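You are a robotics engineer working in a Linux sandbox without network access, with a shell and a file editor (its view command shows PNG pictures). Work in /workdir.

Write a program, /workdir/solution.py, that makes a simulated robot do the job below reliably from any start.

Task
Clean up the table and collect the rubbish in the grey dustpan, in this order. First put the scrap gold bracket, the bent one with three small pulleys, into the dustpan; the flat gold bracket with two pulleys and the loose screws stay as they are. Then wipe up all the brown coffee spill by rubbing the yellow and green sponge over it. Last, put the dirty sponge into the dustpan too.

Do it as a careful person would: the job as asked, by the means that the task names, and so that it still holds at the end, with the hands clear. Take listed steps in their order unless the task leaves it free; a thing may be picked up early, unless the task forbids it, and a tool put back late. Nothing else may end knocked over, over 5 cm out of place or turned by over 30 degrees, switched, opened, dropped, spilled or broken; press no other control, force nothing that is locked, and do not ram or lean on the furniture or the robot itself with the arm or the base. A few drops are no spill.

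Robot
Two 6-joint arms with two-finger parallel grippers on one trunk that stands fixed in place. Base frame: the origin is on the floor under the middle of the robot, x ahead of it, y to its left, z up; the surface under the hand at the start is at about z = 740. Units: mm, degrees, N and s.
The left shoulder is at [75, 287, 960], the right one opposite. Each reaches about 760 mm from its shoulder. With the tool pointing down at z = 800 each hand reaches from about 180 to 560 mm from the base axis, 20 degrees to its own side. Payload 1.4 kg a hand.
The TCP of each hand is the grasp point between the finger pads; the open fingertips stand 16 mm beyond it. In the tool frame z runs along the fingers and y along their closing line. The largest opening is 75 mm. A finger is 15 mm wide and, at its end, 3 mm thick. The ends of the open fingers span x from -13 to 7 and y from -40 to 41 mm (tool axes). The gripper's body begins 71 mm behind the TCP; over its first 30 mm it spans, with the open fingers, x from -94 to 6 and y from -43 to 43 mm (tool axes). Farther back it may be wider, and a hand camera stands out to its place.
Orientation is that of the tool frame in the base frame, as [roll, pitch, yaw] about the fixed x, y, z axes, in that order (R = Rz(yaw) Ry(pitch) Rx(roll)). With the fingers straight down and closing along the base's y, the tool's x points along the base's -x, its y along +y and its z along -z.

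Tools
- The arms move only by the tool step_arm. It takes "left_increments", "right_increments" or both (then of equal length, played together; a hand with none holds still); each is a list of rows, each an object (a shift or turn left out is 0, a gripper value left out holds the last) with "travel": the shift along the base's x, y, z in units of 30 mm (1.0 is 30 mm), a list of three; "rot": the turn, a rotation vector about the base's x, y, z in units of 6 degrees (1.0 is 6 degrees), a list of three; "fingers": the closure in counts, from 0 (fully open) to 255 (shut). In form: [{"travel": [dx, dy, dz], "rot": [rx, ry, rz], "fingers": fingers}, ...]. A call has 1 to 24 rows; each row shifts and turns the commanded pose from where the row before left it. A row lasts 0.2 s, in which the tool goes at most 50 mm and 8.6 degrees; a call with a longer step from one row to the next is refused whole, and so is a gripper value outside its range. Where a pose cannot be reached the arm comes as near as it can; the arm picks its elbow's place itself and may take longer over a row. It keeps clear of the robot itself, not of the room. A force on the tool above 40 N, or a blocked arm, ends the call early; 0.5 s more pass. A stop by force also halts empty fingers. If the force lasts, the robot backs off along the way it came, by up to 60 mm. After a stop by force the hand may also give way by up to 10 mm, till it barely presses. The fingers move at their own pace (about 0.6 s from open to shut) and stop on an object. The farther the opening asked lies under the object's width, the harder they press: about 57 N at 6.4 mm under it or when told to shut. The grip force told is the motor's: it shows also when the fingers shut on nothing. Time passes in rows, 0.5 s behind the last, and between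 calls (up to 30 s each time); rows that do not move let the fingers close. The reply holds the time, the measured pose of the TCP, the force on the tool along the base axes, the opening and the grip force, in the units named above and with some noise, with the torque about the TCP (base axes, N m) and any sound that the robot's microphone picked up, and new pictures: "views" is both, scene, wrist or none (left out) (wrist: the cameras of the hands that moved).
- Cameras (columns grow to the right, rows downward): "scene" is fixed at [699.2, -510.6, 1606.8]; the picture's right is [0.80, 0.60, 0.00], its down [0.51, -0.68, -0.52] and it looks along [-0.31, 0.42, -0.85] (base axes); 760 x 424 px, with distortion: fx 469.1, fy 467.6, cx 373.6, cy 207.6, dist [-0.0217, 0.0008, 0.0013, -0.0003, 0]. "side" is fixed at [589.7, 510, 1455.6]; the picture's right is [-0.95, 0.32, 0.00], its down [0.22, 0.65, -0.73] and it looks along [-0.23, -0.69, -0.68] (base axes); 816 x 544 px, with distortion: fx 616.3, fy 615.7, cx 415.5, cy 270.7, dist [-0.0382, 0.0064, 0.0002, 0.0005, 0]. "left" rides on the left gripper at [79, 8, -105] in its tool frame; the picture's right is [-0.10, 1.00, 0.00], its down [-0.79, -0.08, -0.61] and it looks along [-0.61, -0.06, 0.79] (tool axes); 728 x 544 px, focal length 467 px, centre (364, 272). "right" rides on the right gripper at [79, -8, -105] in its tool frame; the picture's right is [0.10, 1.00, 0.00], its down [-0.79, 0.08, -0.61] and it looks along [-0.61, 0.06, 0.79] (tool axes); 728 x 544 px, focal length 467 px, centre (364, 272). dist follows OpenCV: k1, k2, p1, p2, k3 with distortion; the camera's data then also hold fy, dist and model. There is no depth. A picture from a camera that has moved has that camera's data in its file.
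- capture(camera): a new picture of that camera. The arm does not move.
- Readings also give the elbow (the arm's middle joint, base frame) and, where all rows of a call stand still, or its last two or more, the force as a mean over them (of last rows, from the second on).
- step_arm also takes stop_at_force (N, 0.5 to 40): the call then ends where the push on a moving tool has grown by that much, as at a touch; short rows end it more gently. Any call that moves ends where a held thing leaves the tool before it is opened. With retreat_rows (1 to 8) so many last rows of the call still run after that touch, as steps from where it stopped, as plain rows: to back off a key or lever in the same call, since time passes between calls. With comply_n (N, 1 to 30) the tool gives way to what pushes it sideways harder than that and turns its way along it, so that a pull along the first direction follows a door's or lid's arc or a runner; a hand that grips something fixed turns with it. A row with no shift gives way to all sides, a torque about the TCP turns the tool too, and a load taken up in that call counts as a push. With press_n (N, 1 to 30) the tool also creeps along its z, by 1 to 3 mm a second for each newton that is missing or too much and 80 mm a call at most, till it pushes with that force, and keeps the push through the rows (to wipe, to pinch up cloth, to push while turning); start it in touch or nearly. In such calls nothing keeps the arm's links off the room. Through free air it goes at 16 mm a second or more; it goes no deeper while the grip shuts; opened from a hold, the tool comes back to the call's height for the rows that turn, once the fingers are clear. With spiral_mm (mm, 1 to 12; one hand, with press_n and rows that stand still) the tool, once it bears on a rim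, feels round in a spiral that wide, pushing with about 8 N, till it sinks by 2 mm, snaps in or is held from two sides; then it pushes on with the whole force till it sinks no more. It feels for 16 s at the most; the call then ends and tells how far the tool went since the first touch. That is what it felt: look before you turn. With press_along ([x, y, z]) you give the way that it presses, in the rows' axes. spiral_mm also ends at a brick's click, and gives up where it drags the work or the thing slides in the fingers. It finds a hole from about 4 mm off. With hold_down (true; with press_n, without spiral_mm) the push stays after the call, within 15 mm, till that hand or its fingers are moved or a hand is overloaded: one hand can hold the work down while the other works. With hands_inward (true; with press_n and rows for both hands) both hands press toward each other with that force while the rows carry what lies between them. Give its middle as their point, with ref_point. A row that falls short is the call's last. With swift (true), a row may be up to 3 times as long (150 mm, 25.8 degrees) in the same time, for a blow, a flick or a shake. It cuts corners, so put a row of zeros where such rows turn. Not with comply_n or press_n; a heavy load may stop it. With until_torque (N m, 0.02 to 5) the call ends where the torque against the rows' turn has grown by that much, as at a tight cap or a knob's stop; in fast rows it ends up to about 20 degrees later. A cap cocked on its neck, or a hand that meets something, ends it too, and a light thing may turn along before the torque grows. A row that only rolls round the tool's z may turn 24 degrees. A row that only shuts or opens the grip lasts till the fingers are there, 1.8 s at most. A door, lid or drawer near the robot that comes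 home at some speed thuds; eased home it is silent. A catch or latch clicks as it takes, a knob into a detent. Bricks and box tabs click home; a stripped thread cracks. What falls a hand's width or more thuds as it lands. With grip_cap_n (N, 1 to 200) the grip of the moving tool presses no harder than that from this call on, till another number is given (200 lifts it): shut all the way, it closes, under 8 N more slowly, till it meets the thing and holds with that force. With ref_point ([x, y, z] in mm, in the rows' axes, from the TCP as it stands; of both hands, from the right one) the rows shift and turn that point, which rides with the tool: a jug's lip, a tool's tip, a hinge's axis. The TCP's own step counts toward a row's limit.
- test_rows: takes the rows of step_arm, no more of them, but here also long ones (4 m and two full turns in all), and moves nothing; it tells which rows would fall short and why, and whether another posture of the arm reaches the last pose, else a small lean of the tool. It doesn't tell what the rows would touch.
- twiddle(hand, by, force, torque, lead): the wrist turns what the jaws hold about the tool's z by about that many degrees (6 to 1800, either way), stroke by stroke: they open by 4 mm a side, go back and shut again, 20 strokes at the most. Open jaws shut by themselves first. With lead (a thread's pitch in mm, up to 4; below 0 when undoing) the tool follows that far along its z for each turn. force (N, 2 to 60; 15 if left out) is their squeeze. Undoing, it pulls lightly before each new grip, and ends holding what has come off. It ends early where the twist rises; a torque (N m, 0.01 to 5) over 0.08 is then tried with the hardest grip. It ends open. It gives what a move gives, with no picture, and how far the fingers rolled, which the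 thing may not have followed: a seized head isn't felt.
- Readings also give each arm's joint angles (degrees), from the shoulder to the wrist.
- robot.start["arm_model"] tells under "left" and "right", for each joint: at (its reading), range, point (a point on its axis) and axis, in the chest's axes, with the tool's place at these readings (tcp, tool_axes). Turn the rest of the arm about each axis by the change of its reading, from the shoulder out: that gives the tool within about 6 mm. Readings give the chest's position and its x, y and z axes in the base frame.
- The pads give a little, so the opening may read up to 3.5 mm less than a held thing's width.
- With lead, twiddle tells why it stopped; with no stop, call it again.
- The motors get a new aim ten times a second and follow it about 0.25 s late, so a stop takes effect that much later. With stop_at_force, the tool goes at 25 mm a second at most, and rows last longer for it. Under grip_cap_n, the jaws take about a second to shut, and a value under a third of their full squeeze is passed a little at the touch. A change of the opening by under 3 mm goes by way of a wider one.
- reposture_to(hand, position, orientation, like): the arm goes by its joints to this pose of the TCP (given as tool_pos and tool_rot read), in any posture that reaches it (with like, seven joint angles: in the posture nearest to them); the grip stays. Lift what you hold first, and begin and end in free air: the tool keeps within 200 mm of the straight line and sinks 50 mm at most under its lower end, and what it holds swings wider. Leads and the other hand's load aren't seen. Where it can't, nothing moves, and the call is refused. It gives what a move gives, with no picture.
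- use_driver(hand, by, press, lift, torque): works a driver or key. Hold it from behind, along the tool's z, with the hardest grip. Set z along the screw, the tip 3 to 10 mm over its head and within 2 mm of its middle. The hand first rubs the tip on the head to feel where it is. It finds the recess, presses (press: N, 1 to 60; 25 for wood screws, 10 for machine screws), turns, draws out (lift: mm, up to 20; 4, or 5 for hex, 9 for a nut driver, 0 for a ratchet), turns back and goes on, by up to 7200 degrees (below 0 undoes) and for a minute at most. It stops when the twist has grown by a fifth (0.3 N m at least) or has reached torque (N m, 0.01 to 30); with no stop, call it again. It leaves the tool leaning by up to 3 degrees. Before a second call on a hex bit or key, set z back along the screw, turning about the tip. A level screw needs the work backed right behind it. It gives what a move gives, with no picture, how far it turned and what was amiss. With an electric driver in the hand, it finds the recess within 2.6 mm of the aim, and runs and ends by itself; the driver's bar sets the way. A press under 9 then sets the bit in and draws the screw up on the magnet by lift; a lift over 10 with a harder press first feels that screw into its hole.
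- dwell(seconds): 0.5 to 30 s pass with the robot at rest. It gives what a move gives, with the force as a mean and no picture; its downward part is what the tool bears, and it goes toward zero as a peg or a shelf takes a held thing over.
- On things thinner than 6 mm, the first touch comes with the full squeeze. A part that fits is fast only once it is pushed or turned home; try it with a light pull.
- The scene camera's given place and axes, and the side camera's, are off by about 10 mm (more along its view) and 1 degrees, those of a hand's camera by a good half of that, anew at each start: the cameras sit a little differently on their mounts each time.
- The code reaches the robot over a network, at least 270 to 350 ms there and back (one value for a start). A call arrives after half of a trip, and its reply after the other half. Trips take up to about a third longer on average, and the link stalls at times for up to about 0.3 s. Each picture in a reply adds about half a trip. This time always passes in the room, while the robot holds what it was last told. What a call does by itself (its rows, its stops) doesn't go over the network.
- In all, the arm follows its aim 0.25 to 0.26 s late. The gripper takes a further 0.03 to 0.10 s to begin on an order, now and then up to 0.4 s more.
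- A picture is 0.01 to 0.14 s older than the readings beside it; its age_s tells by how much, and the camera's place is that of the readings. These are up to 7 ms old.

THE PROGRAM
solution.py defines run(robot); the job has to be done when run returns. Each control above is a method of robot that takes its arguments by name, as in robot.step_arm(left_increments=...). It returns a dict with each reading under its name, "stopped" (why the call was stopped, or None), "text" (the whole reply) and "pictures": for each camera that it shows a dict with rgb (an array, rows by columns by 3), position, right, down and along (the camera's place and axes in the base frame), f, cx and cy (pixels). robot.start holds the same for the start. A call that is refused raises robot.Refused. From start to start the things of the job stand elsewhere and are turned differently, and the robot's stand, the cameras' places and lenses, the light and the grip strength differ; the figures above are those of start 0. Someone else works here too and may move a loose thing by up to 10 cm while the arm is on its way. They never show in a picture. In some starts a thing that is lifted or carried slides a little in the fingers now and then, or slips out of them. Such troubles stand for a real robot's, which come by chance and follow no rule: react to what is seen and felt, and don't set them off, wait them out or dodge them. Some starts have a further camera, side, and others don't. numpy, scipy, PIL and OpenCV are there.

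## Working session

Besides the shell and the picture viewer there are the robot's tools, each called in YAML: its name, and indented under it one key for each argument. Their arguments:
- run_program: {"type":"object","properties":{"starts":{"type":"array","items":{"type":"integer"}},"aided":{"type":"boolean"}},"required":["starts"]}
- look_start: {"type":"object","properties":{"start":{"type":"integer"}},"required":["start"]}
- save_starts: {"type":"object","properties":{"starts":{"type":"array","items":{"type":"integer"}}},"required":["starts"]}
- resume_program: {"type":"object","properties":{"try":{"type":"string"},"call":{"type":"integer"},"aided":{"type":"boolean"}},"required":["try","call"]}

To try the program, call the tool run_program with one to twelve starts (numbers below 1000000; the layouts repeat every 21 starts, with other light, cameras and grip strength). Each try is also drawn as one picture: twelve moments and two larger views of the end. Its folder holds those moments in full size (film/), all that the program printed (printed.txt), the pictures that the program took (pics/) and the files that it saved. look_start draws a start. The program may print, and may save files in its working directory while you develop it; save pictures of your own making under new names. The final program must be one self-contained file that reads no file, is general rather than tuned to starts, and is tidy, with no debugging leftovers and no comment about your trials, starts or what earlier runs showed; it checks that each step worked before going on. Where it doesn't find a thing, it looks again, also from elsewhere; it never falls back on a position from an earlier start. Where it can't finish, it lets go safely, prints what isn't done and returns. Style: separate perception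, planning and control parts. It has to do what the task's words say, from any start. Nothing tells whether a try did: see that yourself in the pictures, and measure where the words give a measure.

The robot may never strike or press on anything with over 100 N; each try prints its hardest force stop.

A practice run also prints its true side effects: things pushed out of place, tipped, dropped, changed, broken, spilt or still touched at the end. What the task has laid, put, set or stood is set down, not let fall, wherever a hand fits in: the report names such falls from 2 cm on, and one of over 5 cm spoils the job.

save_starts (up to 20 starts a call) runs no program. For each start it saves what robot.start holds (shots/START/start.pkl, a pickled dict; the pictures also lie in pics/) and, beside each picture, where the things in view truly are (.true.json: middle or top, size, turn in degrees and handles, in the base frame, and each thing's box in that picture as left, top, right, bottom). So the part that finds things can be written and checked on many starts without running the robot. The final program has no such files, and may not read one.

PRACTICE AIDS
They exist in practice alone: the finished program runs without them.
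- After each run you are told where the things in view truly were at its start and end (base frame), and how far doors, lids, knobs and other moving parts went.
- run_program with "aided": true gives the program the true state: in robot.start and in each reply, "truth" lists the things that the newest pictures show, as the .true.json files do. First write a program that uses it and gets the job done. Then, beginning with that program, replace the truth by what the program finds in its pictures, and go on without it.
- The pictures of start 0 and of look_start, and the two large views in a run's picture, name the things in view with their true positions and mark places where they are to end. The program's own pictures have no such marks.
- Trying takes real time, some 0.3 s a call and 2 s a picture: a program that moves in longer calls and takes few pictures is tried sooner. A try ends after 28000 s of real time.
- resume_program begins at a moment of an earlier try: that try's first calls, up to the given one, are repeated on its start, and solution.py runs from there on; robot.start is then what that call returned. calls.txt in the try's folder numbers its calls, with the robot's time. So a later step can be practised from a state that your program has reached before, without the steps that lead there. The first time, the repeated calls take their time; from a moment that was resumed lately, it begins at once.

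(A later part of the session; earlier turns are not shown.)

```bash
cd /workdir/dev && cat p1.py
```

```text
# --------------------------------------------------------------------------------------------------
# Perception
# --------------------------------------------------------------------------------------------------

def disc(radius):
    size = 2 * max(1, int(round(radius))) + 1
    return cv2.getStructuringElement(cv2.MORPH_ELLIPSE, (size, size))


def opened(mask, radius):
    return cv2.morphologyEx(np.uint8(mask), cv2.MORPH_OPEN, disc(radius))


def closed(mask, radius):
    return cv2.morphologyEx(np.uint8(mask), cv2.MORPH_CLOSE, disc(radius))


def grown(mask, radius):
    return cv2.dilate(np.uint8(mask), disc(radius)) > 0


def picture_axes(picture):
    return np.column_stack([picture["right"], picture["down"], picture["along"]])


class View:
    """A picture with its camera's place, and its colours measured against the table's own."""

    def __init__(self, picture, origin, axes, white=None):
        self.origin, self.axes = np.asarray(origin, float), axes
        self.focal = np.array([picture["f"], picture.get("fy", picture["f"])])
        self.middle = np.array([picture["cx"], picture["cy"]]) - 0.5
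        self.radial = np.asarray(picture.get("dist", (0.0, 0.0)), float)[:2]
        rgb = cv2.GaussianBlur(np.asarray(picture["rgb"], np.float32), (0, 0), 0.8)
        self.visible = np.zeros(rgb.shape[:2], np.uint8)
        self.visible[1:-1, 1:-1] = 1
        table = self._table_colour(rgb)
        self.white = table / table.mean() if white is None else white
        logs = np.log(rgb / self.white + 6).astype(np.float32)
        self.red = logs[..., 0] - logs[..., 1]
        self.yellow = logs[..., 1] - logs[..., 2]
        self.warm = self.red + self.yellow
        self.light = (rgb.mean(axis=2) / table.mean()).astype(np.float32)

    def _table_colour(self, rgb):
        grid = Grid(WORK_LOW, WORK_HIGH, 6.0)
        colours = self.top_down(rgb, grid)[self.top_down(self.visible, grid) > 0]
        if len(colours) < 100:
            colours = rgb[::8, ::8].reshape(-1, 3)
        light = colours.sum(axis=1)
        return np.median(colours[light >= np.median(light)], axis=0) + 1e-3

    def _stretch(self, flat):
        squared = np.minimum(np.sum(flat ** 2, axis=-1, keepdims=True), 2.0)
        return 1 + self.radial[0] * squared + self.radial[1] * squared ** 2

    def project(self, points):
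        local = (np.asarray(points, float) - self.origin) @ self.axes
        flat = local[..., :2] / np.maximum(local[..., 2:], 5.0)
        return flat * self._stretch(flat) * self.focal + self.middle

    def rays(self, pixels):
        flat = bent = (np.asarray(pixels, float) - self.middle) / self.focal
        for _ in range(3):
            flat = bent / self._stretch(flat)
        return np.concatenate([flat, np.ones_like(flat[..., :1])], axis=-1) @ self.axes.T

    def to_plane(self, pixels, z=TABLE_Z):
        rays = self.rays(pixels)
        return self.origin + rays * (z - self.origin[2]) / np.minimum(rays[..., 2:], -1e-3)

    def top_down(self, layer, grid, z=TABLE_Z):
        pixels = self.project(grid.points(z)).astype(np.float32)
        return cv2.remap(layer, pixels[..., 0], pixels[..., 1], cv2.INTER_LINEAR)

    def pixel_size(self, point):
        return (point - self.origin) @ self.axes[:, 2] / self.focal[0]

    def silhouette(self, *parts):
        """A mask of convex parts, each given by its corners."""
        mask = np.zeros_like(self.visible)
        for corners in parts:
            pixels = np.clip(self.project(corners), -4000, 4000)
            cv2.fillConvexPoly(mask, cv2.convexHull(np.int32(pixels * 4)), 1, shift=2)
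        return mask

    def filled(self, outline):
        return cv2.fillPoly(np.zeros_like(self.visible), [outline], 1) > 0

    def hide(self, parts, margin):
        self.visible[grown(self.silhouette(*parts), margin)] = 0

    def outlines(self, mask):
        """The outline of each patch of a mask, and which of its points are true edges."""
        clear = cv2.erode(self.visible, disc(2))
        found, _ = cv2.findContours(np.uint8(mask) & self.visible, cv2.RETR_EXTERNAL,
                                    cv2.CHAIN_APPROX_NONE)
        found = [outline[:, 0] for outline in found if len(outline) >= 12]
        return [(outline, clear[outline[:, 1], outline[:, 0]] > 0) for outline in found]

    def coffee(self):
        return (self.red > 0.2) & (self.yellow > self.red) & (self.yellow < 3.5 * self.red)

    def green(self):
        return (self.red < -0.15) & (self.yellow > 0.08)

    def gold(self):
        return (self.yellow > 0.15) & (np.abs(self.red) < 0.06 + 0.18 * self.yellow)


def principal_box(points, smear):
    """Centre, direction, length and width of an outline that a slanting view has smeared."""
    moments = cv2.moments(np.float32(points[:, :2]))
    spread = np.array([[moments["mu20"], moments["mu11"]], [moments["mu11"], moments["mu02"]]])
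    spread = spread / moments["m00"] - np.outer(smear[:2], smear[:2]) / 16
    yaw = np.degrees(np.arctan2(2 * spread[0, 1], spread[0, 0] - spread[1, 1])) / 2
    axes = turn("Z", yaw)
    local = points @ axes
    length, width, _ = np.sqrt(np.maximum(np.ptp(local, axis=0) ** 2 - (smear @ axes) ** 2, 0))
    return axes @ (local.min(axis=0) + local.max(axis=0)) / 2, yaw, length, width


def find_spills(view):
    """The largest puddle of coffee, together with the smaller ones round it."""
    patches = [(view.to_plane(outline), true.all())
               for outline, true in view.outlines(opened(view.coffee(), 1))]
    patches = [patch for patch in patches if in_work_area(patch[0].mean(axis=0))]
    largest = max((points for points, _ in patches), key=flat_area, default=None)
    if largest is None or flat_area(largest) < 300:
        return []
    patches = [patch for patch in patches if apart(patch[0][::4, None], largest[::4]).min() < 15]
    outline = flat_hull(np.vstack([points for points, _ in patches]))
    moments = cv2.moments(np.float32(outline[:, :2]))
    centre = np.array([moments["m10"] / moments["m00"], moments["m01"] / moments["m00"], TABLE_Z])
    return [Spill(centre, outline, all(whole for _, whole in patches))]


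def find_stains(view, spill):
    """Places round a wiped spill that are still tinted, and the share of it that is in sight."""
    grid = Grid(spill.outline.min(axis=0)[:2] - 50, spill.outline.max(axis=0)[:2] + 50, 1.0)
    wetted = cv2.fillConvexPoly(np.zeros(grid.shape, np.uint8),
                                np.int32((spill.outline[:, :2] - grid.low)[:, ::-1].copy()), 1)
    seen = ~grown(view.top_down(view.visible, grid) == 0, 3)
    if not seen[wetted > 0].any():
        return np.empty((0, 3)), 0.0
    # Shadows are slightly warmer than the lit table; the second term cancels that.
    tint = view.warm + 0.1 * np.log(np.clip(view.light, 0.3, 1.0))
    tint = cv2.GaussianBlur(view.top_down(tint, grid), (0, 0), 1.2)
    tint -= np.median(tint[seen])
    foreign = grown(opened(view.top_down(np.uint8(view.green() | view.gold()), grid), 2), 8)
    film = opened(tint > 0.04, 2) & grown(wetted, 8)
    drops = (tint > 0.12) & (view.top_down(view.red, grid) > 0.07) & grown(wetted, 40)
    return grid.points()[(film | drops) & seen & ~foreign > 0], float(seen[wetted > 0].mean())


def fit_sponge(view, pixels, size, corner, yaws):
    """Fits a rounded box on the table to edge pixels; gives it and its mean misfit."""
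    levels = np.array([view.to_plane(pixels, TABLE_Z + z) for z in np.linspace(1, size[2], 9)])
    core = np.array(size[:2]) / 2 - corner

    def misfit(pose):
        x, y, yaw, swell = pose
        beyond = np.abs((levels - [x, y, 0]) @ turn("Z", yaw))[..., :2] - core
        distance = np.linalg.norm(np.maximum(beyond, 0), axis=-1) + np.minimum(beyond.max(-1), 0)
        return np.append(distance.min(axis=0) - corner - swell, [swell / 2] * (len(pixels) // 4))

    x, y, _ = levels[4].mean(axis=0)
    best = min((least_squares(misfit, [x, y, yaw, 0.0], loss="soft_l1", max_nfev=30)
                for yaw in yaws), key=lambda fit: fit.cost)
    sponge = Thing(at_height(best.x, TABLE_Z + size[2] / 2), best.x[2], size)
    return sponge, float(np.mean(np.abs(best.fun)))


def find_sponges(view, last=None):
    """Patches with the sponge's colours and shape, lying flat or on a long side; best first."""
    green, yellow = view.green(), view.gold() & (view.yellow > 0.3)
    length, width, height = SPONGE_SIZE
    yaws = (0.0, 45.0, 90.0, 135.0) if last is None else (last.yaw,)
    found = []
    for outline, true in view.outlines(opened(closed(green | yellow, 2), 2)):
        points = view.to_plane(outline, TABLE_Z + height / 2)
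        middle = points.mean(axis=0)
        if not in_work_area(middle) or not 2500 < flat_area(points) < 25000 or true.sum() < 20:
            continue
        pad = opened(view.filled(outline) & green, 1) > 0
        # The scouring pad's green is a bluish one, though less so in deep shade.
        bluish = view.yellow[pad] < -view.red[pad] * np.interp(view.light[pad], [0.2, 0.3], [1.1, 0.85])
        if pad.any() and bluish.mean() < 0.5:
            continue
        pixels = outline[true][::max(1, true.sum() // 120)]
        flat = fit_sponge(view, pixels, SPONGE_SIZE, SPONGE_CORNER, yaws)
        on_edge = fit_sponge(view, pixels, (length, height, width), 2.0, yaws)
        stands_on_edge = last.size != SPONGE_SIZE if last else on_edge[1] < 0.5 * flat[1]
        sponge, misfit = on_edge if stands_on_edge else flat
        mottling = np.std(np.log(view.light[pad])) if pad.any() else 0.2
        if misfit < 6.0:
            found.append((misfit + 10 * mottling, replace(sponge, whole=true.mean() > 0.6)))
    return [sponge for _, sponge in sorted(found, key=lambda pair: pair[0])]


def bracket_shape(rest):
    """The bent bracket's parts as it rests in one way, counted from the middle of its box."""
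    wheel = np.array([PULLEY_RADIUS * heading(yaw) + z * UP
                      for yaw in range(0, 360, 45) for z in (-2, 2)])
    parts = [combinations(*box) for box in BRACKET_BOXES] + [wheel + hub for hub in BRACKET_PULLEYS]
    parts = [part @ turn("YX", rest).T for part in parts]
    low, high = np.vstack(parts).min(axis=0), np.vstack(parts).max(axis=0)
    return tuple(part - at_height((low + high) / 2, low[2] + BRACKET_SIZE[2] / 2) for part in parts)


def fit_bracket(view, guesses, steps):
    """Matches the bracket's silhouette to what is yellow, by steps in yaw, x, y and perhaps z."""
    yellow = np.float32(np.interp(view.yellow, [0.08, 0.24], [-1, 1]) * view.visible)
    simplex = np.vstack([np.zeros(len(steps)), np.diag(steps)])

    def changed(guess, change):
        shift = np.append(change[1:], 0)[:3]
        return replace(guess, centre=guess.centre + shift, yaw=guess.yaw + change[0])

    def mismatch(change, guess):
        mask = view.silhouette(*changed(guess, change).parts())
        return -cv2.mean(yellow, mask)[0] * cv2.countNonZero(mask)

    def improved(guess):
        fit = minimize(mismatch, simplex[0], args=(guess,), method="Nelder-Mead",
                       options={"initial_simplex": simplex, "xatol": 0.3, "fatol": 20})
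        return fit.fun, changed(guess, fit.x)

    _, best = min(map(improved, guesses), key=lambda pair: pair[0])
    return improved(best)[1]


def find_brackets(view, last=None):
    """Gold patches of a bracket's size, glints included; the stoutest first.

    Seen from near by, they get the bent bracket's shape. Given where it was last seen, it is only
    followed from there, in height as well.
    """
    height = BRACKET_SIZE[2]
    gold = view.gold() & (view.light > 0.08)
    if last:
        guesses = [replace(last, centre=last.centre + z * UP) for z in (0, -8, 8)]
        bracket = fit_bracket(view, guesses, [8, 4, 4, 4])
        covered = view.silhouette(*bracket.parts()) & view.visible
        return [bracket] if cv2.mean(np.uint8(gold), covered)[0] > 0.45 else []
    foreign = grown(opened(view.green() | view.coffee(), 1), 3)
    glints = (view.light > 1.3 * cv2.blur(view.light, (41, 41))) & (view.light > 1.15)
    found = []
    for outline, true in view.outlines(opened(closed(gold | glints & grown(gold, 3), 1), 1)):
        points = view.to_plane(outline, TABLE_Z + height / 2)
        if not 280 < flat_area(points) < 3500 or foreign[outline[:, 1], outline[:, 0]].mean() > 0.25:
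            continue
        ray = view.rays(outline.mean(axis=0))
        centre, yaw, length, width = principal_box(points, 0.75 * height * ray / ray[2])
        dull = view.yellow[view.filled(outline)].mean() < 0.19
        if dull or not in_work_area(centre) or not 35 < length < 120:
            continue
        bracket = Thing(centre, yaw, (length, width, height), true.mean() > 0.9)
        if view.pixel_size(centre) < 1.0:
            guesses = [replace(bracket, yaw=yaw + flip, shape=bracket_shape(rest))
                       for rest in BRACKET_RESTS for flip in (0, 180)]
            bracket = fit_bracket(view, guesses, [12, 4, 4])
        found.append(bracket)
    return sorted(found, key=lambda thing: -thing.size[1])


def find_dustpans(view, last=None):
    """Matches the dustpan's silhouette to what is bluer than the table, and its lip to the dark.

    Given where it was last seen, it is only followed from there, and may be half hidden.
    """
    warm = cv2.GaussianBlur(view.warm, (0, 0), 1.0)
    known = view.visible * ~(view.green() | view.gold())
    grey = np.float32(np.minimum(np.interp(warm, [-0.3, -0.22, -0.05, -0.02], [-1, 1, 1, -1]),
                                 np.interp(view.light, [0.22, 0.4], [-0.5, 1])) * known)
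    black = np.float32(np.minimum(np.interp(warm, [-0.3, -0.2, 0, 0.05], [-1, 2, 2, -1]),
                                  np.interp(view.light, [0.38, 0.6], [1.5, -1])) * known)

    def agreement(pose):
        """The mean agreement and the number of pixels for the body, the handle and the lip."""
        parts = Dustpan(at_height(pose, TABLE_Z), pose[2]).parts()
        body, handle, lip = (view.silhouette(part) & known for part in parts)
        pairs = ((grey, cv2.subtract(body, lip)), (grey, cv2.subtract(handle, body)), (black, lip))
        return np.array([(cv2.mean(tone, mask)[0], cv2.countNonZero(mask)) for tone, mask in pairs])

    def mismatch(pose):
        return -np.prod(agreement(pose), axis=1) @ [1.0, 2.0, 1.0]

    if last:
        guesses = [np.append(last.origin[:2], last.yaw)]
    else:
        likeness = cv2.blur(view.top_down(grey, BENCH, TABLE_Z + 15).clip(0), (79, 79),
                            borderType=cv2.BORDER_CONSTANT)
        middle = BENCH.xy.reshape(-1, 2)[np.argmax(likeness)]
        guesses = [np.append(middle - (PAN_LIP + PAN_BACK) / 2 * heading(yaw)[:2], yaw)
                   for yaw in range(0, 360, 10)]
        guesses = [min(quarter, key=mismatch) for quarter in np.array_split(guesses, 4)]
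    steps = np.vstack([np.zeros(3), np.diag([15.0, 15.0, 8.0])])
    best = min((minimize(mismatch, guess, method="Nelder-Mead",
                         options={"initial_simplex": guess + steps, "xatol": 0.3, "fatol": 5})
                for guess in guesses), key=lambda fit: fit.fun)
    pan = Dustpan(at_height(best.x, TABLE_Z), best.x[2])
    in_sight = view.top_down(view.visible, BENCH)[pan.heights(BENCH.points()) > 0]
    body, _, lip = agreement(best.x)[:, 0]
    note("pan", pan.origin, pan.yaw, in_sight.sum(), body, lip)  #D
    if not in_sight.size or in_sight.mean() < 0.3 or body < 0.35:
        return []
    return [pan] if last or in_sight.mean() > 0.6 and lip > 0.3 else []


def find_threads(view):
    """A mask of fine lines, such as a cord's, followed from where they are clear into where they fade."""
    blue = view.light * np.exp(-view.warm) + 0.1
    contrast = 1 - blue / cv2.morphologyEx(blue, cv2.MORPH_CLOSE, disc(3))
    faint = contrast > 0.02 + 5 * np.median(contrast)
    _, labels = cv2.connectedComponents(np.uint8(grown(faint, 3)))
    clear_pixels = np.bincount(labels.ravel(), contrast.ravel() > 0.08)
    return (closed(faint, 2) > 0) & (clear_pixels[labels] > 50)


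def find_clutter(view, known_parts):
    """Where the bench shows anything but bare table and the known parts, and where it was seen."""
    size = view.pixel_size(view.to_plane(view.middle * [1.0, 0.6]))
    around = cv2.morphologyEx(view.light, cv2.MORPH_CLOSE, disc(np.clip(5 / size, 2, 12)))
    odd = (view.light < 0.7 * around) | (view.light < 0.3) | (np.abs(view.warm) > 0.16)
    odd |= find_threads(view)
    seen = (view.visible > 0) & ~grown(view.silhouette(*known_parts), 3 / size)
    spread = max(1, round(BENCH.cell / size))
    share = cv2.blur(np.float32(odd & seen), (spread, spread))
    return view.top_down(share, BENCH, TABLE_Z + 3) > 0.15, view.top_down(view.visible, BENCH) > 0


def find_fingertips(views, expected):
    """The pixels of both open fingertips: the tops of what stays dark in all the views."""
    light = np.max([view.light for view in views], axis=0)
    tips = []
    for column, row in np.int32(expected):
        left, top = column - 70, row - 50
        dark = np.uint8(light[top:top + 150, left:left + 140] < 0.62)
        _, labels, stats, _ = cv2.connectedComponentsWithStats(dark)
        if len(stats) < 2:
            return None
        rows, columns = np.nonzero(labels == 1 + np.argmax(stats[1:, cv2.CC_STAT_AREA]))
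        if rows.min() == 0 or np.sum(rows == rows.min() + 12) > 30:
            return None
        tips.append((left + columns[rows < rows.min() + 4].mean(), top + rows.min() - 0.5))
    return np.array(tips)


@dataclass
class Shot:
    """A hand camera's picture with the tool's pose and opening as they were read."""

    picture: dict
    pose: Pose
    opening: float


class HandEye:
    """Corrects an arm's readings for the tilt and sag of its hand and the seat of its camera."""

    def __init__(self, shot):
        self.mount = shot.pose.to_tool(np.asarray(shot.picture["position"], float))
        self.axes = shot.pose.rotation.T @ picture_axes(shot.picture)
        self.tilt, self.sag, self.white = np.eye(3), 0.0, None

    def corrected(self, pose):
        return Pose(pose.position - self.sag * UP, self.tilt @ pose.rotation)

    def as_read(self, pose):
        return Pose(pose.position + self.sag * UP, self.tilt.T @ pose.rotation)

    def _camera(self, shot):
        pose = self.corrected(shot.pose)
        return pose.position + pose.rotation @ self.mount, pose.rotation @ self.axes

    def view(self, shot):
        view = View(shot.picture, *self._camera(shot), self.white)
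        view.hide(map(self.corrected(shot.pose).to_base, hand_parts(shot.opening)[:3]), 5)
        return view

    def seat_camera(self, shots):
        """Places the camera on the hand so that the open fingertips appear where they are seen."""
        views = [self.view(shot) for shot in shots]
        self.white = np.median([view.white for view in views], axis=0)
        pose = self.corrected(shots[0].pose)
        tips = find_fingertips(views, views[0].project(pose.to_base(OPEN_FINGERTIPS)))
        note("tips", tips)  #D
        if tips is not None:
            rays = views[0].rays(tips) @ pose.rotation
            rays /= rays[:, 2:]
            depth = np.ptp(OPEN_FINGERTIPS[:, 1]) / np.linalg.norm(rays[1] - rays[0])
            mount = OPEN_FINGERTIPS.mean(axis=0) - depth * rays.mean(axis=0)
            note("mount", mount - self.mount)  #D
            if np.linalg.norm(mount - self.mount) < 25:
                self.mount = mount

    def level(self, shots):
        """Finds the tilt that puts the spill at one place in all the shots, and gives the spill."""
        views = [(shot, self.view(shot)) for shot in shots]
        sightings = [(shot, view, view.project(spill.centre))
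                     for shot, view in views for spill in find_spills(view) if spill.whole]
        if len(sightings) < 3:
            return None

        def scatter(tilt):
            self.tilt = turn_by(tilt)
            for shot, view, _ in sightings:
                view.origin, view.axes = self._camera(shot)
            places = np.array([view.to_plane(pixel) for _, view, pixel in sightings])
            return np.append((places - places.mean(axis=0)) / 2.0, tilt / 6.0)

        fit = least_squares(scatter, np.full(3, 0.1))
        scatter(fit.x)
        note("tilt", fit.x, fit.fun * 2)  #D
        return next(iter(find_spills(sightings[-1][1])), None)
```

```bash
cd /workdir/dev && cat p2.py
```

```text
# --------------------------------------------------------------------------------------------------
# Planning
# --------------------------------------------------------------------------------------------------

def pads_on_middle(thing, poses):
    """Moves poses, without lifting them, to grip a thing's middle; gives them with their costs."""
    poses = poses.shifted((thing.centre - poses.position - poses.rotation @ PAD_MIDDLE) * LEVEL)
    return poses.shifted(poses.centring_shift(thing.centre)), 120 * poses.rotation[:, 2, 1] ** 2


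def pads_on_tube(bracket, poses):
    """Moves poses to grip as much of the bracket's tube as they can clear of its pulleys."""
    tube, _, *others = bracket.parts()
    rise = poses.tip_rise(BRACKET.opening - TUBE_WIDTH)
    poses = poses.shifted((tube[4:].mean(axis=0) - poses.position) * LEVEL - rise)
    for _ in range(5):
        fouling = poses.pad_depth(np.vstack(others)).max(axis=1) + PULLEY_CLEARANCE
        poses = poses.shifted(np.outer(fouling, heading(bracket.yaw)))
        poses = poses.shifted(poses.centring_shift(tube[4:].mean(axis=0)))
    walls = tube[0] + combinations(np.linspace(0, 1, 20), [0, 1], np.linspace(0, 1, 10)) @ (
        tube[[4, 2, 1]] - tube[0])
    held = np.mean(poses.pad_depth(walls) > 0, axis=1)
    return poses.shifted(rise), 4 / (held + 0.02)


@dataclass(frozen=True)
class Kind:
    """How one kind of thing is recognised, gripped and laid in the dustpan."""

    name: str
    find: Callable
    least_width: float    # of its outline
    place_pads: Callable
    skews: tuple          # allowed angles between its length and the finger pads
    slants: tuple         # allowed slopes of the closing line
    pitches: range        # allowed leans of the fingers about the closing line
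    tolerance: float      # of the fingers' place along its length
    tip_height: float     # of the fingertips over the table while they grip
    opening: float        # of the fingers round it
    squeeze: float        # the opening asked while it is held, as a share of its width
    pan_places: tuple     # offsets from the dustpan's middle line


BRACKET = Kind("bracket", find_brackets, BENT_WIDTH, pads_on_tube, skews=(0, -12, 12),
               slants=(0, -8, 8, -16, 16, -22, 22, -28, 28, -34, 34), pitches=range(-12, 43, 6),
               tolerance=3.5, tip_height=0.0, opening=40.0, squeeze=0.0, pan_places=(-62, 62))
SPONGE = Kind("sponge", find_sponges, 0.0, pads_on_middle, skews=(0,),
              slants=(0, -8, 8, -16, 16), pitches=range(-6, 31, 6),
              tolerance=10.0, tip_height=7.0, opening=FULL_OPENING, squeeze=0.56,
              pan_places=(-40, -20, 0, 20, 40))


class Reach:
    """The postures of one arm: azimuth, then pitch, swing and roll of the wrist."""

    def __init__(self, base):
        self.base = base

    @staticmethod
    def rotation(azimuth, pitch=0.0, swing=0.0, roll=0.0):
        angles = np.stack(np.broadcast_arrays(azimuth, -pitch, swing, roll), axis=-1)
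        return turn("ZYX", angles[..., :3]) @ turn("XYZ", angles[..., 1:] * UP) @ FINGERS_DOWN

    def azimuth(self, point):
        offset = point - self.base
        return np.degrees(np.arctan2(offset[..., 1], offset[..., 0]))

    def posture(self, pose):
        azimuth = self.azimuth(pose.position + pose.rotation @ WRIST)
        frame = self.rotation(azimuth) @ FINGERS_DOWN
        wrist = np.swapaxes(frame, -1, -2) @ pose.rotation @ FINGERS_DOWN
        pitch, swing, roll = Rotation.from_matrix(wrist).as_euler("YXZ", degrees=True).T
        return np.array([azimuth, -pitch, swing, roll])

    def slack(self, pose):
        """About how many mm are left before the arm is stretched or a joint is at its stop."""
        azimuth, pitch, swing, roll = self.posture(pose)
        wrist = pose.position + pose.rotation @ WRIST
        out = apart(wrist, self.base) - SHOULDER_OFFSET - WRIST_LINK * np.sin(np.radians(pitch))
        up = wrist[..., 2] - self.base[2] + WRIST_LINK * np.cos(np.radians(pitch))
        span = np.hypot(out, up)
        cosine = (span ** 2 + FOREARM ** 2 - UPPER_ARM ** 2) / (2 * span * FOREARM)
        forearm = np.degrees(np.arctan2(up, out) - np.arccos(np.clip(cosine, -1, 1)))
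        angles = [69 - np.abs(azimuth), 87 - np.abs(76.2 + forearm - pitch), 75 - np.abs(swing),
                  116 - np.abs(roll)]
        return np.min([510 - span, out - 120, 3 * np.min(angles, axis=0)], axis=0)

    def strain(self, *poses):
        """The cost of working at these poses; infinite where one is out of reach."""
        slack = np.min([self.slack(pose) for pose in poses], axis=0)
        return np.where(slack < 2, np.inf, np.maximum(30 - slack, 0) ** 2 / 40)

    def drawn_in(self, pose):
        """The pose, moved toward the shoulder if it is out of reach."""
        inward = -heading(self.posture(pose)[0])
        options = (pose.shifted(distance * inward) for distance in range(0, 100, 4))
        return next((option for option in options if self.slack(option) > 0), pose)


class Terrain:
    """How high the things on the bench reach, with sloping margins round them."""

    def __init__(self, pan, clutter, things=(), with_handle=True):
        points = BENCH.points()
        heights = np.where(clutter, CLUTTER_HEIGHT, 0.0)
        if pan is None:
            heights[:] = PAN_HANDLE_TOP
        else:
            walls = pan.heights(points, with_handle)
            heights = np.where(grown(walls > 0, 3), walls, heights)
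        for thing in things:
            heights = np.maximum(heights, thing.size[2] * (thing.inside(points) > 0))
        heights = cv2.dilate(np.float32(heights), disc(1))
        for step in range(10):
            neighbours = disc(1) if step % 2 else np.ones((3, 3), np.uint8)
            heights = np.maximum(heights, cv2.dilate(heights, neighbours) - 2 * BENCH.cell)
        self.heights = heights

    def depth(self, pose, body, least=0.0):
        """How deep points of the tool dip into the terrain, which is taken as at least so high."""
        points = pose.to_base(body)
        heights = np.maximum(BENCH.sample(self.heights, points), least)
        return np.max(TABLE_Z + heights - points[..., 2], axis=-1)


@dataclass
class Grasp:
    """A pose of the hand round a thing that rests on the bench."""

    kind: Kind
    thing: Thing
    pose: Pose
    cost: float = 0.0

    @property
    def squeezed(self):
        return self.kind.squeeze * self.thing.size[1]

    def load(self):
        return self.pose.to_tool(self.thing.points(5))

    def poses_for(self, centres, yaws):
        """The hand's poses when the thing is stood at these places with these directions."""
        turns = turn("XYZ", np.multiply.outer(yaws - self.thing.yaw, UP))
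        return self.pose.turned(turns, self.thing.centre).shifted((centres - self.thing.centre) * LEVEL)

    def moved(self, centre, yaw, cost=0.0):
        thing = replace(self.thing, centre=at_height(centre, self.thing.centre[2]), yaw=yaw)
        return replace(self, thing=thing, pose=self.poses_for(centre, yaw), cost=cost)


def visiting_strain(reach, pose):
    """The cost of coming down to a pose, touching the bench there and leaving again."""
    return reach.strain(pose.shifted(-15 * UP), pose.shifted(25 * UP), pose.drawn_back(70))


def plan_grasps(reach, kind, thing, terrain, failures=()):
    """The grasps that one arm can reach, from the cheapest on; those like a failed one cost more."""
    offset, flip, slant, pitch = combinations(kind.skews, [0, 180], kind.slants, kind.pitches).T
    angles = np.column_stack([thing.yaw + offset + flip, slant, -pitch])
    poses = Pose(np.zeros_like(angles), turn("ZXY", angles) @ FINGERS_DOWN)
    body = hand_points(kind.opening)
    poses.position[:, 2] = TABLE_Z + kind.tip_height - poses.to_base(body)[..., 2].min(axis=1)
    poses, costs = kind.place_pads(thing, poses)
    costs += 0.008 * (pitch - 6) ** 2 + 0.015 * slant ** 2 + 0.3 * np.abs(offset)
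    costs += np.maximum(terrain.depth(poses, body) + kind.tip_height, 0)
    costs += visiting_strain(reach, poses)
    for failed in failures:
        alike = np.linalg.norm(poses.rotation - failed.rotation, axis=(1, 2)) < 0.3
        costs += 4.0 * (alike & (apart(poses.position, failed.position) < 20))
    return [Grasp(kind, thing, poses[index], costs[index])
            for index in np.argsort(costs) if np.isfinite(costs[index])]


def plan_set_downs(reach, grasp, places, terrain):
    """The ways to stand a held thing at one of the places, from the cheapest on."""
    index, yaws = combinations(range(len(places)), range(-180, 180, 15)).T
    centres = places[np.int32(index)]
    poses = grasp.poses_for(centres, grasp.thing.yaw + yaws)
    body = np.vstack([hand_points(grasp.kind.opening), grasp.load()])
    costs = visiting_strain(reach, poses) + 0.01 * np.abs(reach.posture(poses)[3])
    for stray in [np.zeros(3)] + [14 * heading(yaw) for yaw in range(0, 360, 90)]:
        costs += 0.3 * np.maximum(terrain.depth(poses.shifted(stray), body) - PAN_FLOOR, 0)
    return [grasp.moved(centres[index], grasp.thing.yaw + yaws[index], costs[index])
            for index in np.argsort(costs)[:60] if np.isfinite(costs[index])]


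def pan_places(pan, kind):
    return pan.to_base(combinations([38, 28, 46], kind.pan_places, [0]))


@dataclass
class Wipe:
    stroke_ends: Pose
    cost: float


def plan_wipes(reach, grasp, dirt, terrain, ground):
    """Zigzags that carry the sponge out over all the dirt, from the cheapest on.

    The hand has to clear the terrain; the sponge, which fits under the dustpan's handle, the ground.
    """
    zigzag = combinations([-1, 0, 1], [-1, 1], [0])
    shares = np.linspace(1, 0, 9)
    hand, load = hand_points(grasp.squeezed), grasp.load()
    wipes = []
    for yaw in grasp.thing.yaw + np.arange(-180, 180, 15):
        axes = turn("Z", yaw)
        local = dirt @ axes
        middle = axes @ (local.min(axis=0) + local.max(axis=0)) / 2
        span = np.maximum((np.ptp(local, axis=0) - grasp.thing.size) / 2 + WIPE_OVERLAP, [12, 25, 0])
        ends = middle + (zigzag * span) @ axes.T
        if np.isinf(reach.strain(grasp.poses_for(middle, yaw))):
            continue
        options = middle + np.multiply.outer(shares, ends - middle)
        poses = grasp.poses_for(options.reshape(-1, 3), np.full(options.size // 3, yaw))
        strains = reach.strain(poses.shifted(-WIPE_DEPTH * UP)).reshape(len(shares), -1)
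        depths = np.maximum(terrain.depth(poses, hand), ground.depth(poses, load) - 1)
        free = np.isfinite(strains) & (depths.reshape(strains.shape) <= 0)
        if not free.any(axis=0).all():
            continue
        chosen = free.argmax(axis=0), np.arange(len(ends))
        overlap = np.max([Thing(end, yaw, grasp.thing.size).inside(dirt) for end in options[chosen]], 0)
        poses = grasp.poses_for(options[chosen], np.full(len(ends), yaw))
        cost = (max(WIPE_OVERLAP - overlap.min(), 0) + strains[chosen].max()
                + 0.02 * np.abs(reach.posture(poses)[3]).mean())
        wipes.append(Wipe(poses, cost))
    return sorted(wipes, key=lambda wipe: wipe.cost)


def choose_grasp(grasps, plan_uses):
    """The grasp that is cheapest together with the best use that can be made of it."""
    best = None
    for grasp in grasps[:40]:
        if best is not None and grasp.cost > best.cost - 1:
            break
        for use in plan_uses(grasp)[:1]:
            if best is None or grasp.cost + use.cost < best.cost:
                best = replace(grasp, cost=grasp.cost + use.cost)
    return best


def plan_look(reach, mount, target, distance, aside=0.0, rolls=(0,)):
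    """The steepest pose from which the hand's camera sees a place beyond the fingertips."""
    sight = turn("Y", -22) @ UP + [0, aside, 0]
    pitch, roll, farther = combinations(range(-20, 56, 5), rolls, [0, 40, 80, 140, 220, 320]).T
    rotations = reach.rotation(reach.azimuth(target), pitch, -15 * np.sin(np.radians(roll)), roll)
    offsets = mount + np.outer(distance + farther, sight)
    poses = Pose(target - np.einsum("nij,nj->ni", rotations, offsets), rotations)
    slopes = np.degrees(np.arccos(-(rotations @ sight)[:, 2] / np.linalg.norm(sight)))
    too_low = poses.position[:, 2] < TABLE_Z + 90
    costs = slopes + 0.15 * (farther + np.abs(roll)) + 10 * np.maximum(10 - reach.slack(poses), 0)
    return poses[np.argmin(costs + 500 * too_low)]


def plan_rest(reach):
    position = reach.base + [230, 0.1 * reach.base[1], 20]
    return Pose(position, reach.rotation(reach.azimuth(position)))


def plan_travel(reach, start, goal, body, terrain):
    """Poses along the straight way to a goal, raised where the terrain requires it."""
    first, last = reach.posture(start), reach.posture(goal)
    count = 2 + int(max(apart(start.position, goal.position) / 20, np.abs(last - first).max() / 7))
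    poses = Pose(np.linspace(start.position, goal.position, count),
                 reach.rotation(*np.linspace(first, last, count).T))
    lifts = np.maximum(terrain.depth(poses, body, CLUTTER_HEIGHT) + TRAVEL_CLEARANCE, 0)
    poses = poses.shifted(np.outer(maximum_filter1d(lifts, 5), UP))
    return [reach.drawn_in(poses[index]) for index in range(count)]


def plan_rows(start, poses, stride):
    """Cuts a way into poses that lie no more than one row apart."""
    steps = []
    for pose in poses:
        shift, rotation = start.way_to(pose)
        count = 1 + int(max(np.linalg.norm(shift) / stride, np.linalg.norm(rotation) / 8))
        steps += [Pose(start.position + share * shift, turn_by(share * rotation) @ start.rotation)
                  for share in np.arange(1, count + 1) / count]
        start = pose
    return steps
```

```bash
cd /workdir/dev && sed -n 1,300p p3.py
```

```text
# --------------------------------------------------------------------------------------------------
# Control
# --------------------------------------------------------------------------------------------------

class Trouble(Exception):
    """A step went wrong in a way that another attempt may mend."""


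class Arm:
    """One arm's readings, the pose that it was last told, and its simple moves."""

    def __init__(self, robot, side):
        self.robot, self.side, self.reply = robot, side, robot.start
        joints = robot.start["arm_model"][side]["point"]
        self.reach = Reach(at_height(joints[0], joints[1][2]) + robot.start["chest position"])
        self.command = self.reading
        self.eye = HandEye(self._shot())
        self.grasp = None

    def read(self, name):
        return np.asarray(self.reply[f"{self.side}_{name}"], float)

    @property
    def reading(self):
        return Pose(self.read("tool_pos"), turn("xyz", self.read("tool_rot")))

    @property
    def pose(self):
        return self.eye.corrected(self.reading)

    @property
    def aim(self):
        return self.eye.corrected(self.command)

    @property
    def opening(self):
        return float(self.read("width"))

    def feels_load(self):
        return self.opening > 3 and self.read("grip_force") > 2.5

    def sees_load(self):
        view = self.look()
        between = self.pose.to_base(combinations([-25, 35], [-15, 15], [0, 25]))
        share = np.mean((view.gold() | view.green())[view.silhouette(between) > 0])
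        check(self.grasp.kind.name, None, f"held {share:.2f} w {self.opening}", view, self)  #D
        return share > 0.05 and self.read("grip_force") > 2.5

    def parts(self):
        """Convex parts that enclose the arm and its hand."""
        cube = combinations(*[[-45, 45]] * 3)
        hand = [self.pose.to_base(part) for part in hand_parts(self.opening)]
        elbow, wrist = self.read("elbow"), self.pose.to_base(WRIST - WRIST_LINK * UP)
        return hand + [np.vstack([elbow + cube, end + cube]) for end in (self.reach.base, wrist)]

    def _shot(self):
        return Shot(self.reply["pictures"][self.side], self.reading, self.opening)

    def _settle(self):
        """Makes the pose that is read the commanded one, as is needed after a call that fell short."""
        self.command = self.reading
        with suppress(self.robot.Refused):
            self.reply = self.robot.reposture_to(
                hand=self.side, position=self.read("tool_pos").tolist(),
                orientation=self.read("tool_rot").tolist(), like=self.read("joint angles").tolist())

    def _send(self, rows, **options):
        """Plays rows and tells whether all of them were carried out."""
        try:
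            self.reply = self.robot.step_arm(**{f"{self.side}_increments": rows}, **options)
            stopped = self.reply["stopped"]
        except self.robot.Refused as refusal:
            stopped = str(refusal)
        trace(self, rows, options)  #D
        if not stopped and "out of reach" not in self.reply["text"]:
            return True
        self._settle()
        # The robot reports a loss also when a thing merely settles between the fingers.
        if stopped and ("left the tool" not in stopped or self.grasp and not self.feels_load()):
            raise Trouble(f"the {self.side} arm was stopped: {stopped}")
        return False

    def follow(self, poses, stride=35.0, opening=None):
        """Goes through the poses and tells whether it got to the last."""
        fingers = {} if opening is None else {"fingers": closure(opening)}
        steps = plan_rows(self.command, [self.eye.as_read(pose) for pose in poses], stride)
        for first in range(0, len(steps), ROWS_PER_CALL):
            rows = []
            for step in steps[first:first + ROWS_PER_CALL]:
                shift, rotation = self.command.way_to(step)
                rows.append({"travel": (shift / 30).tolist(), "rot": (rotation / 6).tolist(),
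                             **fingers})
                self.command = step
            if not self._send(rows):
                return False
        return True

    def nudge(self, shift, stride=12.0):
        return self.follow([self.aim.shifted(shift)], stride)

    def set_fingers(self, opening, shift=0 * UP):
        self.command = self.command.shifted(shift)
        rows = [{"fingers": closure(opening)}, {"travel": (shift / 30).tolist()}, {}, {}]
        for _ in range(3):
            if self._send(rows, grip_cap_n=GRIP_FORCE):
                break
            rows[1] = {}

    def shoot(self):
        self._send([{}], views="wrist")
        return self._shot()

    def look(self):
        return self.eye.view(self.shoot())

    def travel(self, goal, terrain, opening=None):
        """Goes to a pose, or to as near over it as is safe, and arrives there from above."""
        body = hand_points(max(self.opening, opening or 0))
        if self.grasp:
            body = np.vstack([body, self.grasp.load()])
        for _ in range(3):
            if self.follow(plan_travel(self.reach, self.aim, goal, body, terrain), opening=opening):
                break
        if apart(self.pose.position, goal.position) > 30:
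            raise Trouble(f"the {self.side} arm did not get where it was sent")

    def lower(self, goal, direction):
        """Feels its way down a line through the goal until the hand rests; gives its height over it."""
        slope, lost = direction / -direction[2], 0.0
        height = self.pose.position[2] - goal.position[2]
        for _ in range(30):
            step = np.clip(height / 3, 6, 15)
            astray = (goal.position - height * slope - self.pose.position) * (height > 10)
            onward = (np.clip(height, 0, step) * slope + 0.7 * astray) * LEVEL
            if not self.nudge(onward - step * UP, stride=8.0) and not self.grasp:
                raise Trouble(f"the {self.side} arm is at the end of its reach")
            before, height = height, self.pose.position[2] - goal.position[2]
            lost = lost + step - (before - height) if before - height < step / 2 else 0.0
            lag = self.pose.position[2] - self.aim.position[2]
            if lost > 7 and lag > np.interp(height, [8, 20], [11, 26]):
                self.nudge((lost - 3) * UP)
                return height
            if height < -25:
                break
        raise Trouble(f"the {self.side} hand did not meet the bench")

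    def rise(self, height):
        """Lifts the hand by a little, however much the joints stick."""
        z = self.pose.position[2] + height
        self.nudge((z - self.aim.position[2]) * UP)
        for _ in range(6):
            missing = z - self.pose.position[2]
            if missing < 1.5:
                break
            self.nudge(max(missing, 4.0) * UP)

    def withdraw(self):
        """Backs the open hand out along its fingers, or lifts what it holds."""
        for _ in range(3):
            if self.pose.position[2] > TABLE_Z + 70:
                break
            lag = max(self.pose.position[2] - self.aim.position[2], 0)
            lifted = self.aim.shifted((lag + (28 if self.grasp else 8)) * UP)
            way = [lifted, lifted.drawn_back(25 if self.grasp else 55)]
            if self.follow([self.reach.drawn_in(pose) for pose in way], stride=14.0):
                break

    def let_go(self):
        opening, self.grasp = self.grasp.kind.opening, None
        self.set_fingers(opening)
        self.withdraw()


def closure(opening):
    return int(round(255 * np.clip(1 - opening / FULL_OPENING, 0, 1)))


class Cleanup:
    """The job, step by step, with what is known of the bench."""

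    def __init__(self, robot):
        self.robot = robot
        self.arms = [Arm(robot, side) for side in ("left", "right")]
        self.camera_shifts = {name: np.zeros(3) for name in ("side", "scene")
                              if name in robot.start["pictures"]}
        self.clutter = np.zeros(BENCH.shape, bool)
        self.pan = None
        self.spills = {}
        self.dirt = None
        self.things = {}
        self.failed_grasps = []
        self.wiped = False

    # ---- Looking and getting about

    def other(self, arm):
        return self.arms[1 - self.arms.index(arm)]

    def arm_near(self, place):
        return min(self.arms, key=lambda arm: apart(arm.reach.base, place))

    def terrain(self, without=None, with_handle=True):
        things = [thing for kind, thing in self.things.items() if kind is not without]
        return Terrain(self.pan, self.clutter, things, with_handle)

    def rest(self, arm):
        pose = plan_rest(arm.reach)
        if np.linalg.norm(arm.pose.position - pose.position) > 30:
            arm.travel(pose, self.terrain(), None if arm.grasp else FULL_OPENING)

    def send(self, arm, pose, opening=None):
        if not self.other(arm).grasp:
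            self.rest(self.other(arm))
        arm.travel(pose, self.terrain(), opening)

    def shoot(self, arm, place, distance, aside=0.0, rolls=(0,)):
        pose = plan_look(arm.reach, arm.eye.mount, place, distance, aside, rolls)
        self.send(arm, pose, FULL_OPENING)
        return arm.shoot()

    def look_at(self, arm, place, distance=250.0):
        return arm.eye.view(self.shoot(arm, place, distance, rolls=(0, -45, 45, -80, 80)))

    def fixed_view(self, name):
        picture = self.robot.capture(camera=name)["pictures"][name]
        view = View(picture, self.camera_shifts[name] + picture["position"], picture_axes(picture))
        view.hide([part for arm in self.arms for part in arm.parts()], 2)
        return view

    def fixed_views(self):
        return map(self.fixed_view, self.camera_shifts)

    def clear_views(self):
        """The fixed cameras' views with both arms out of the way."""
        for arm in self.arms:
            self.rest(arm)
        return list(self.fixed_views())

    def searching_views(self):
        """Ever more laborious looks: by the fixed cameras, then by the hands from many places."""
        yield from self.fixed_views()
        yield from self.clear_views()
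        for arm in self.arms[::-1]:
            for x, share in ((420, 0.1), (420, 1.0), (600, 1.2), (620, 0.3)):
                if not arm.grasp:
                    yield self.look_at(arm, np.array([x, share * arm.reach.base[1], TABLE_Z]), 420)

    def search(self, find):
        return (found for view in self.searching_views() for found in find(view))

    def recognise(self, kind, view, lenience=0.0):
        return [thing for thing in kind.find(view) if thing.size[1] > kind.least_width - lenience]

    def map_clutter(self, view, thing=None):
        parts = self.pan.parts()
        parts += [1.3 * spill.outline - 0.3 * spill.centre for spill in self.spills.values()]
        if thing:
            parts.append(replace(thing, size=np.add(thing.size, [6, 4, 0])).points())
        clutter, seen = find_clutter(view, parts)
        near = seen & (apart(BENCH.xy, view.origin) < 1.7 * (view.origin[2] - TABLE_Z))
        self.clutter[near] = clutter[near]

    def note_pan(self, views):
        """Takes the dustpan's place from these views; what lies in it goes along."""
        pans = [pan for view in views for pan in find_dustpans(view)]
        if pans:
            alike = [pan.origin for pan in pans if pan.stands_like(pans[0])]
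            before, self.pan = self.pan, replace(pans[0], origin=np.mean(alike, axis=0))
            for thing in self.things.values():
                if before.holds(thing.centre):
                    thing.centre = self.pan.to_base(before.to_own(thing.centre))
        check("pan", self.pan)  #D

    def pan_is_in_place(self):
        """Tells whether the dustpan is seen where it stood; if not, it is looked for anew."""
        if any(pan.stands_like(self.pan)
               for view in self.fixed_views() for pan in find_dustpans(view, self.pan)):
            return True
        print("PAN DOUBT"); note("PAN DOUBT")  #D
        self.note_pan(self.clear_views())
        return False

    def survey(self):
        """Finds the dustpan and the spill, and makes all the cameras agree on the spill's place."""
        self.pan = next(self.search(find_dustpans), None)
        spill = next(self.search(find_spills), None)
        if self.pan is None or spill is None:
            raise Trouble(f"the {'dustpan' if spill else 'spill'} was not found")
        for arm in self.arms:
            looks = ((370, 0.3), (370, -0.3), (290, 0.0), (220, 0.0))
            shots = [self.shoot(arm, spill.centre, distance, aside) for distance, aside in looks]
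            arm.eye.seat_camera(shots)
            spill = self.spills[arm] = arm.eye.level(shots)
            note("spill", arm.side, spill and spill.centre)  #D
            if spill is None:
                raise Trouble(f"the {arm.side} hand's camera did not see all of the spill")
        self.dirt = spill.outline - spill.centre
        views = self.clear_views()
        for view, shift in zip(views, self.camera_shifts.values()):
            for seen in find_spills(view):
```

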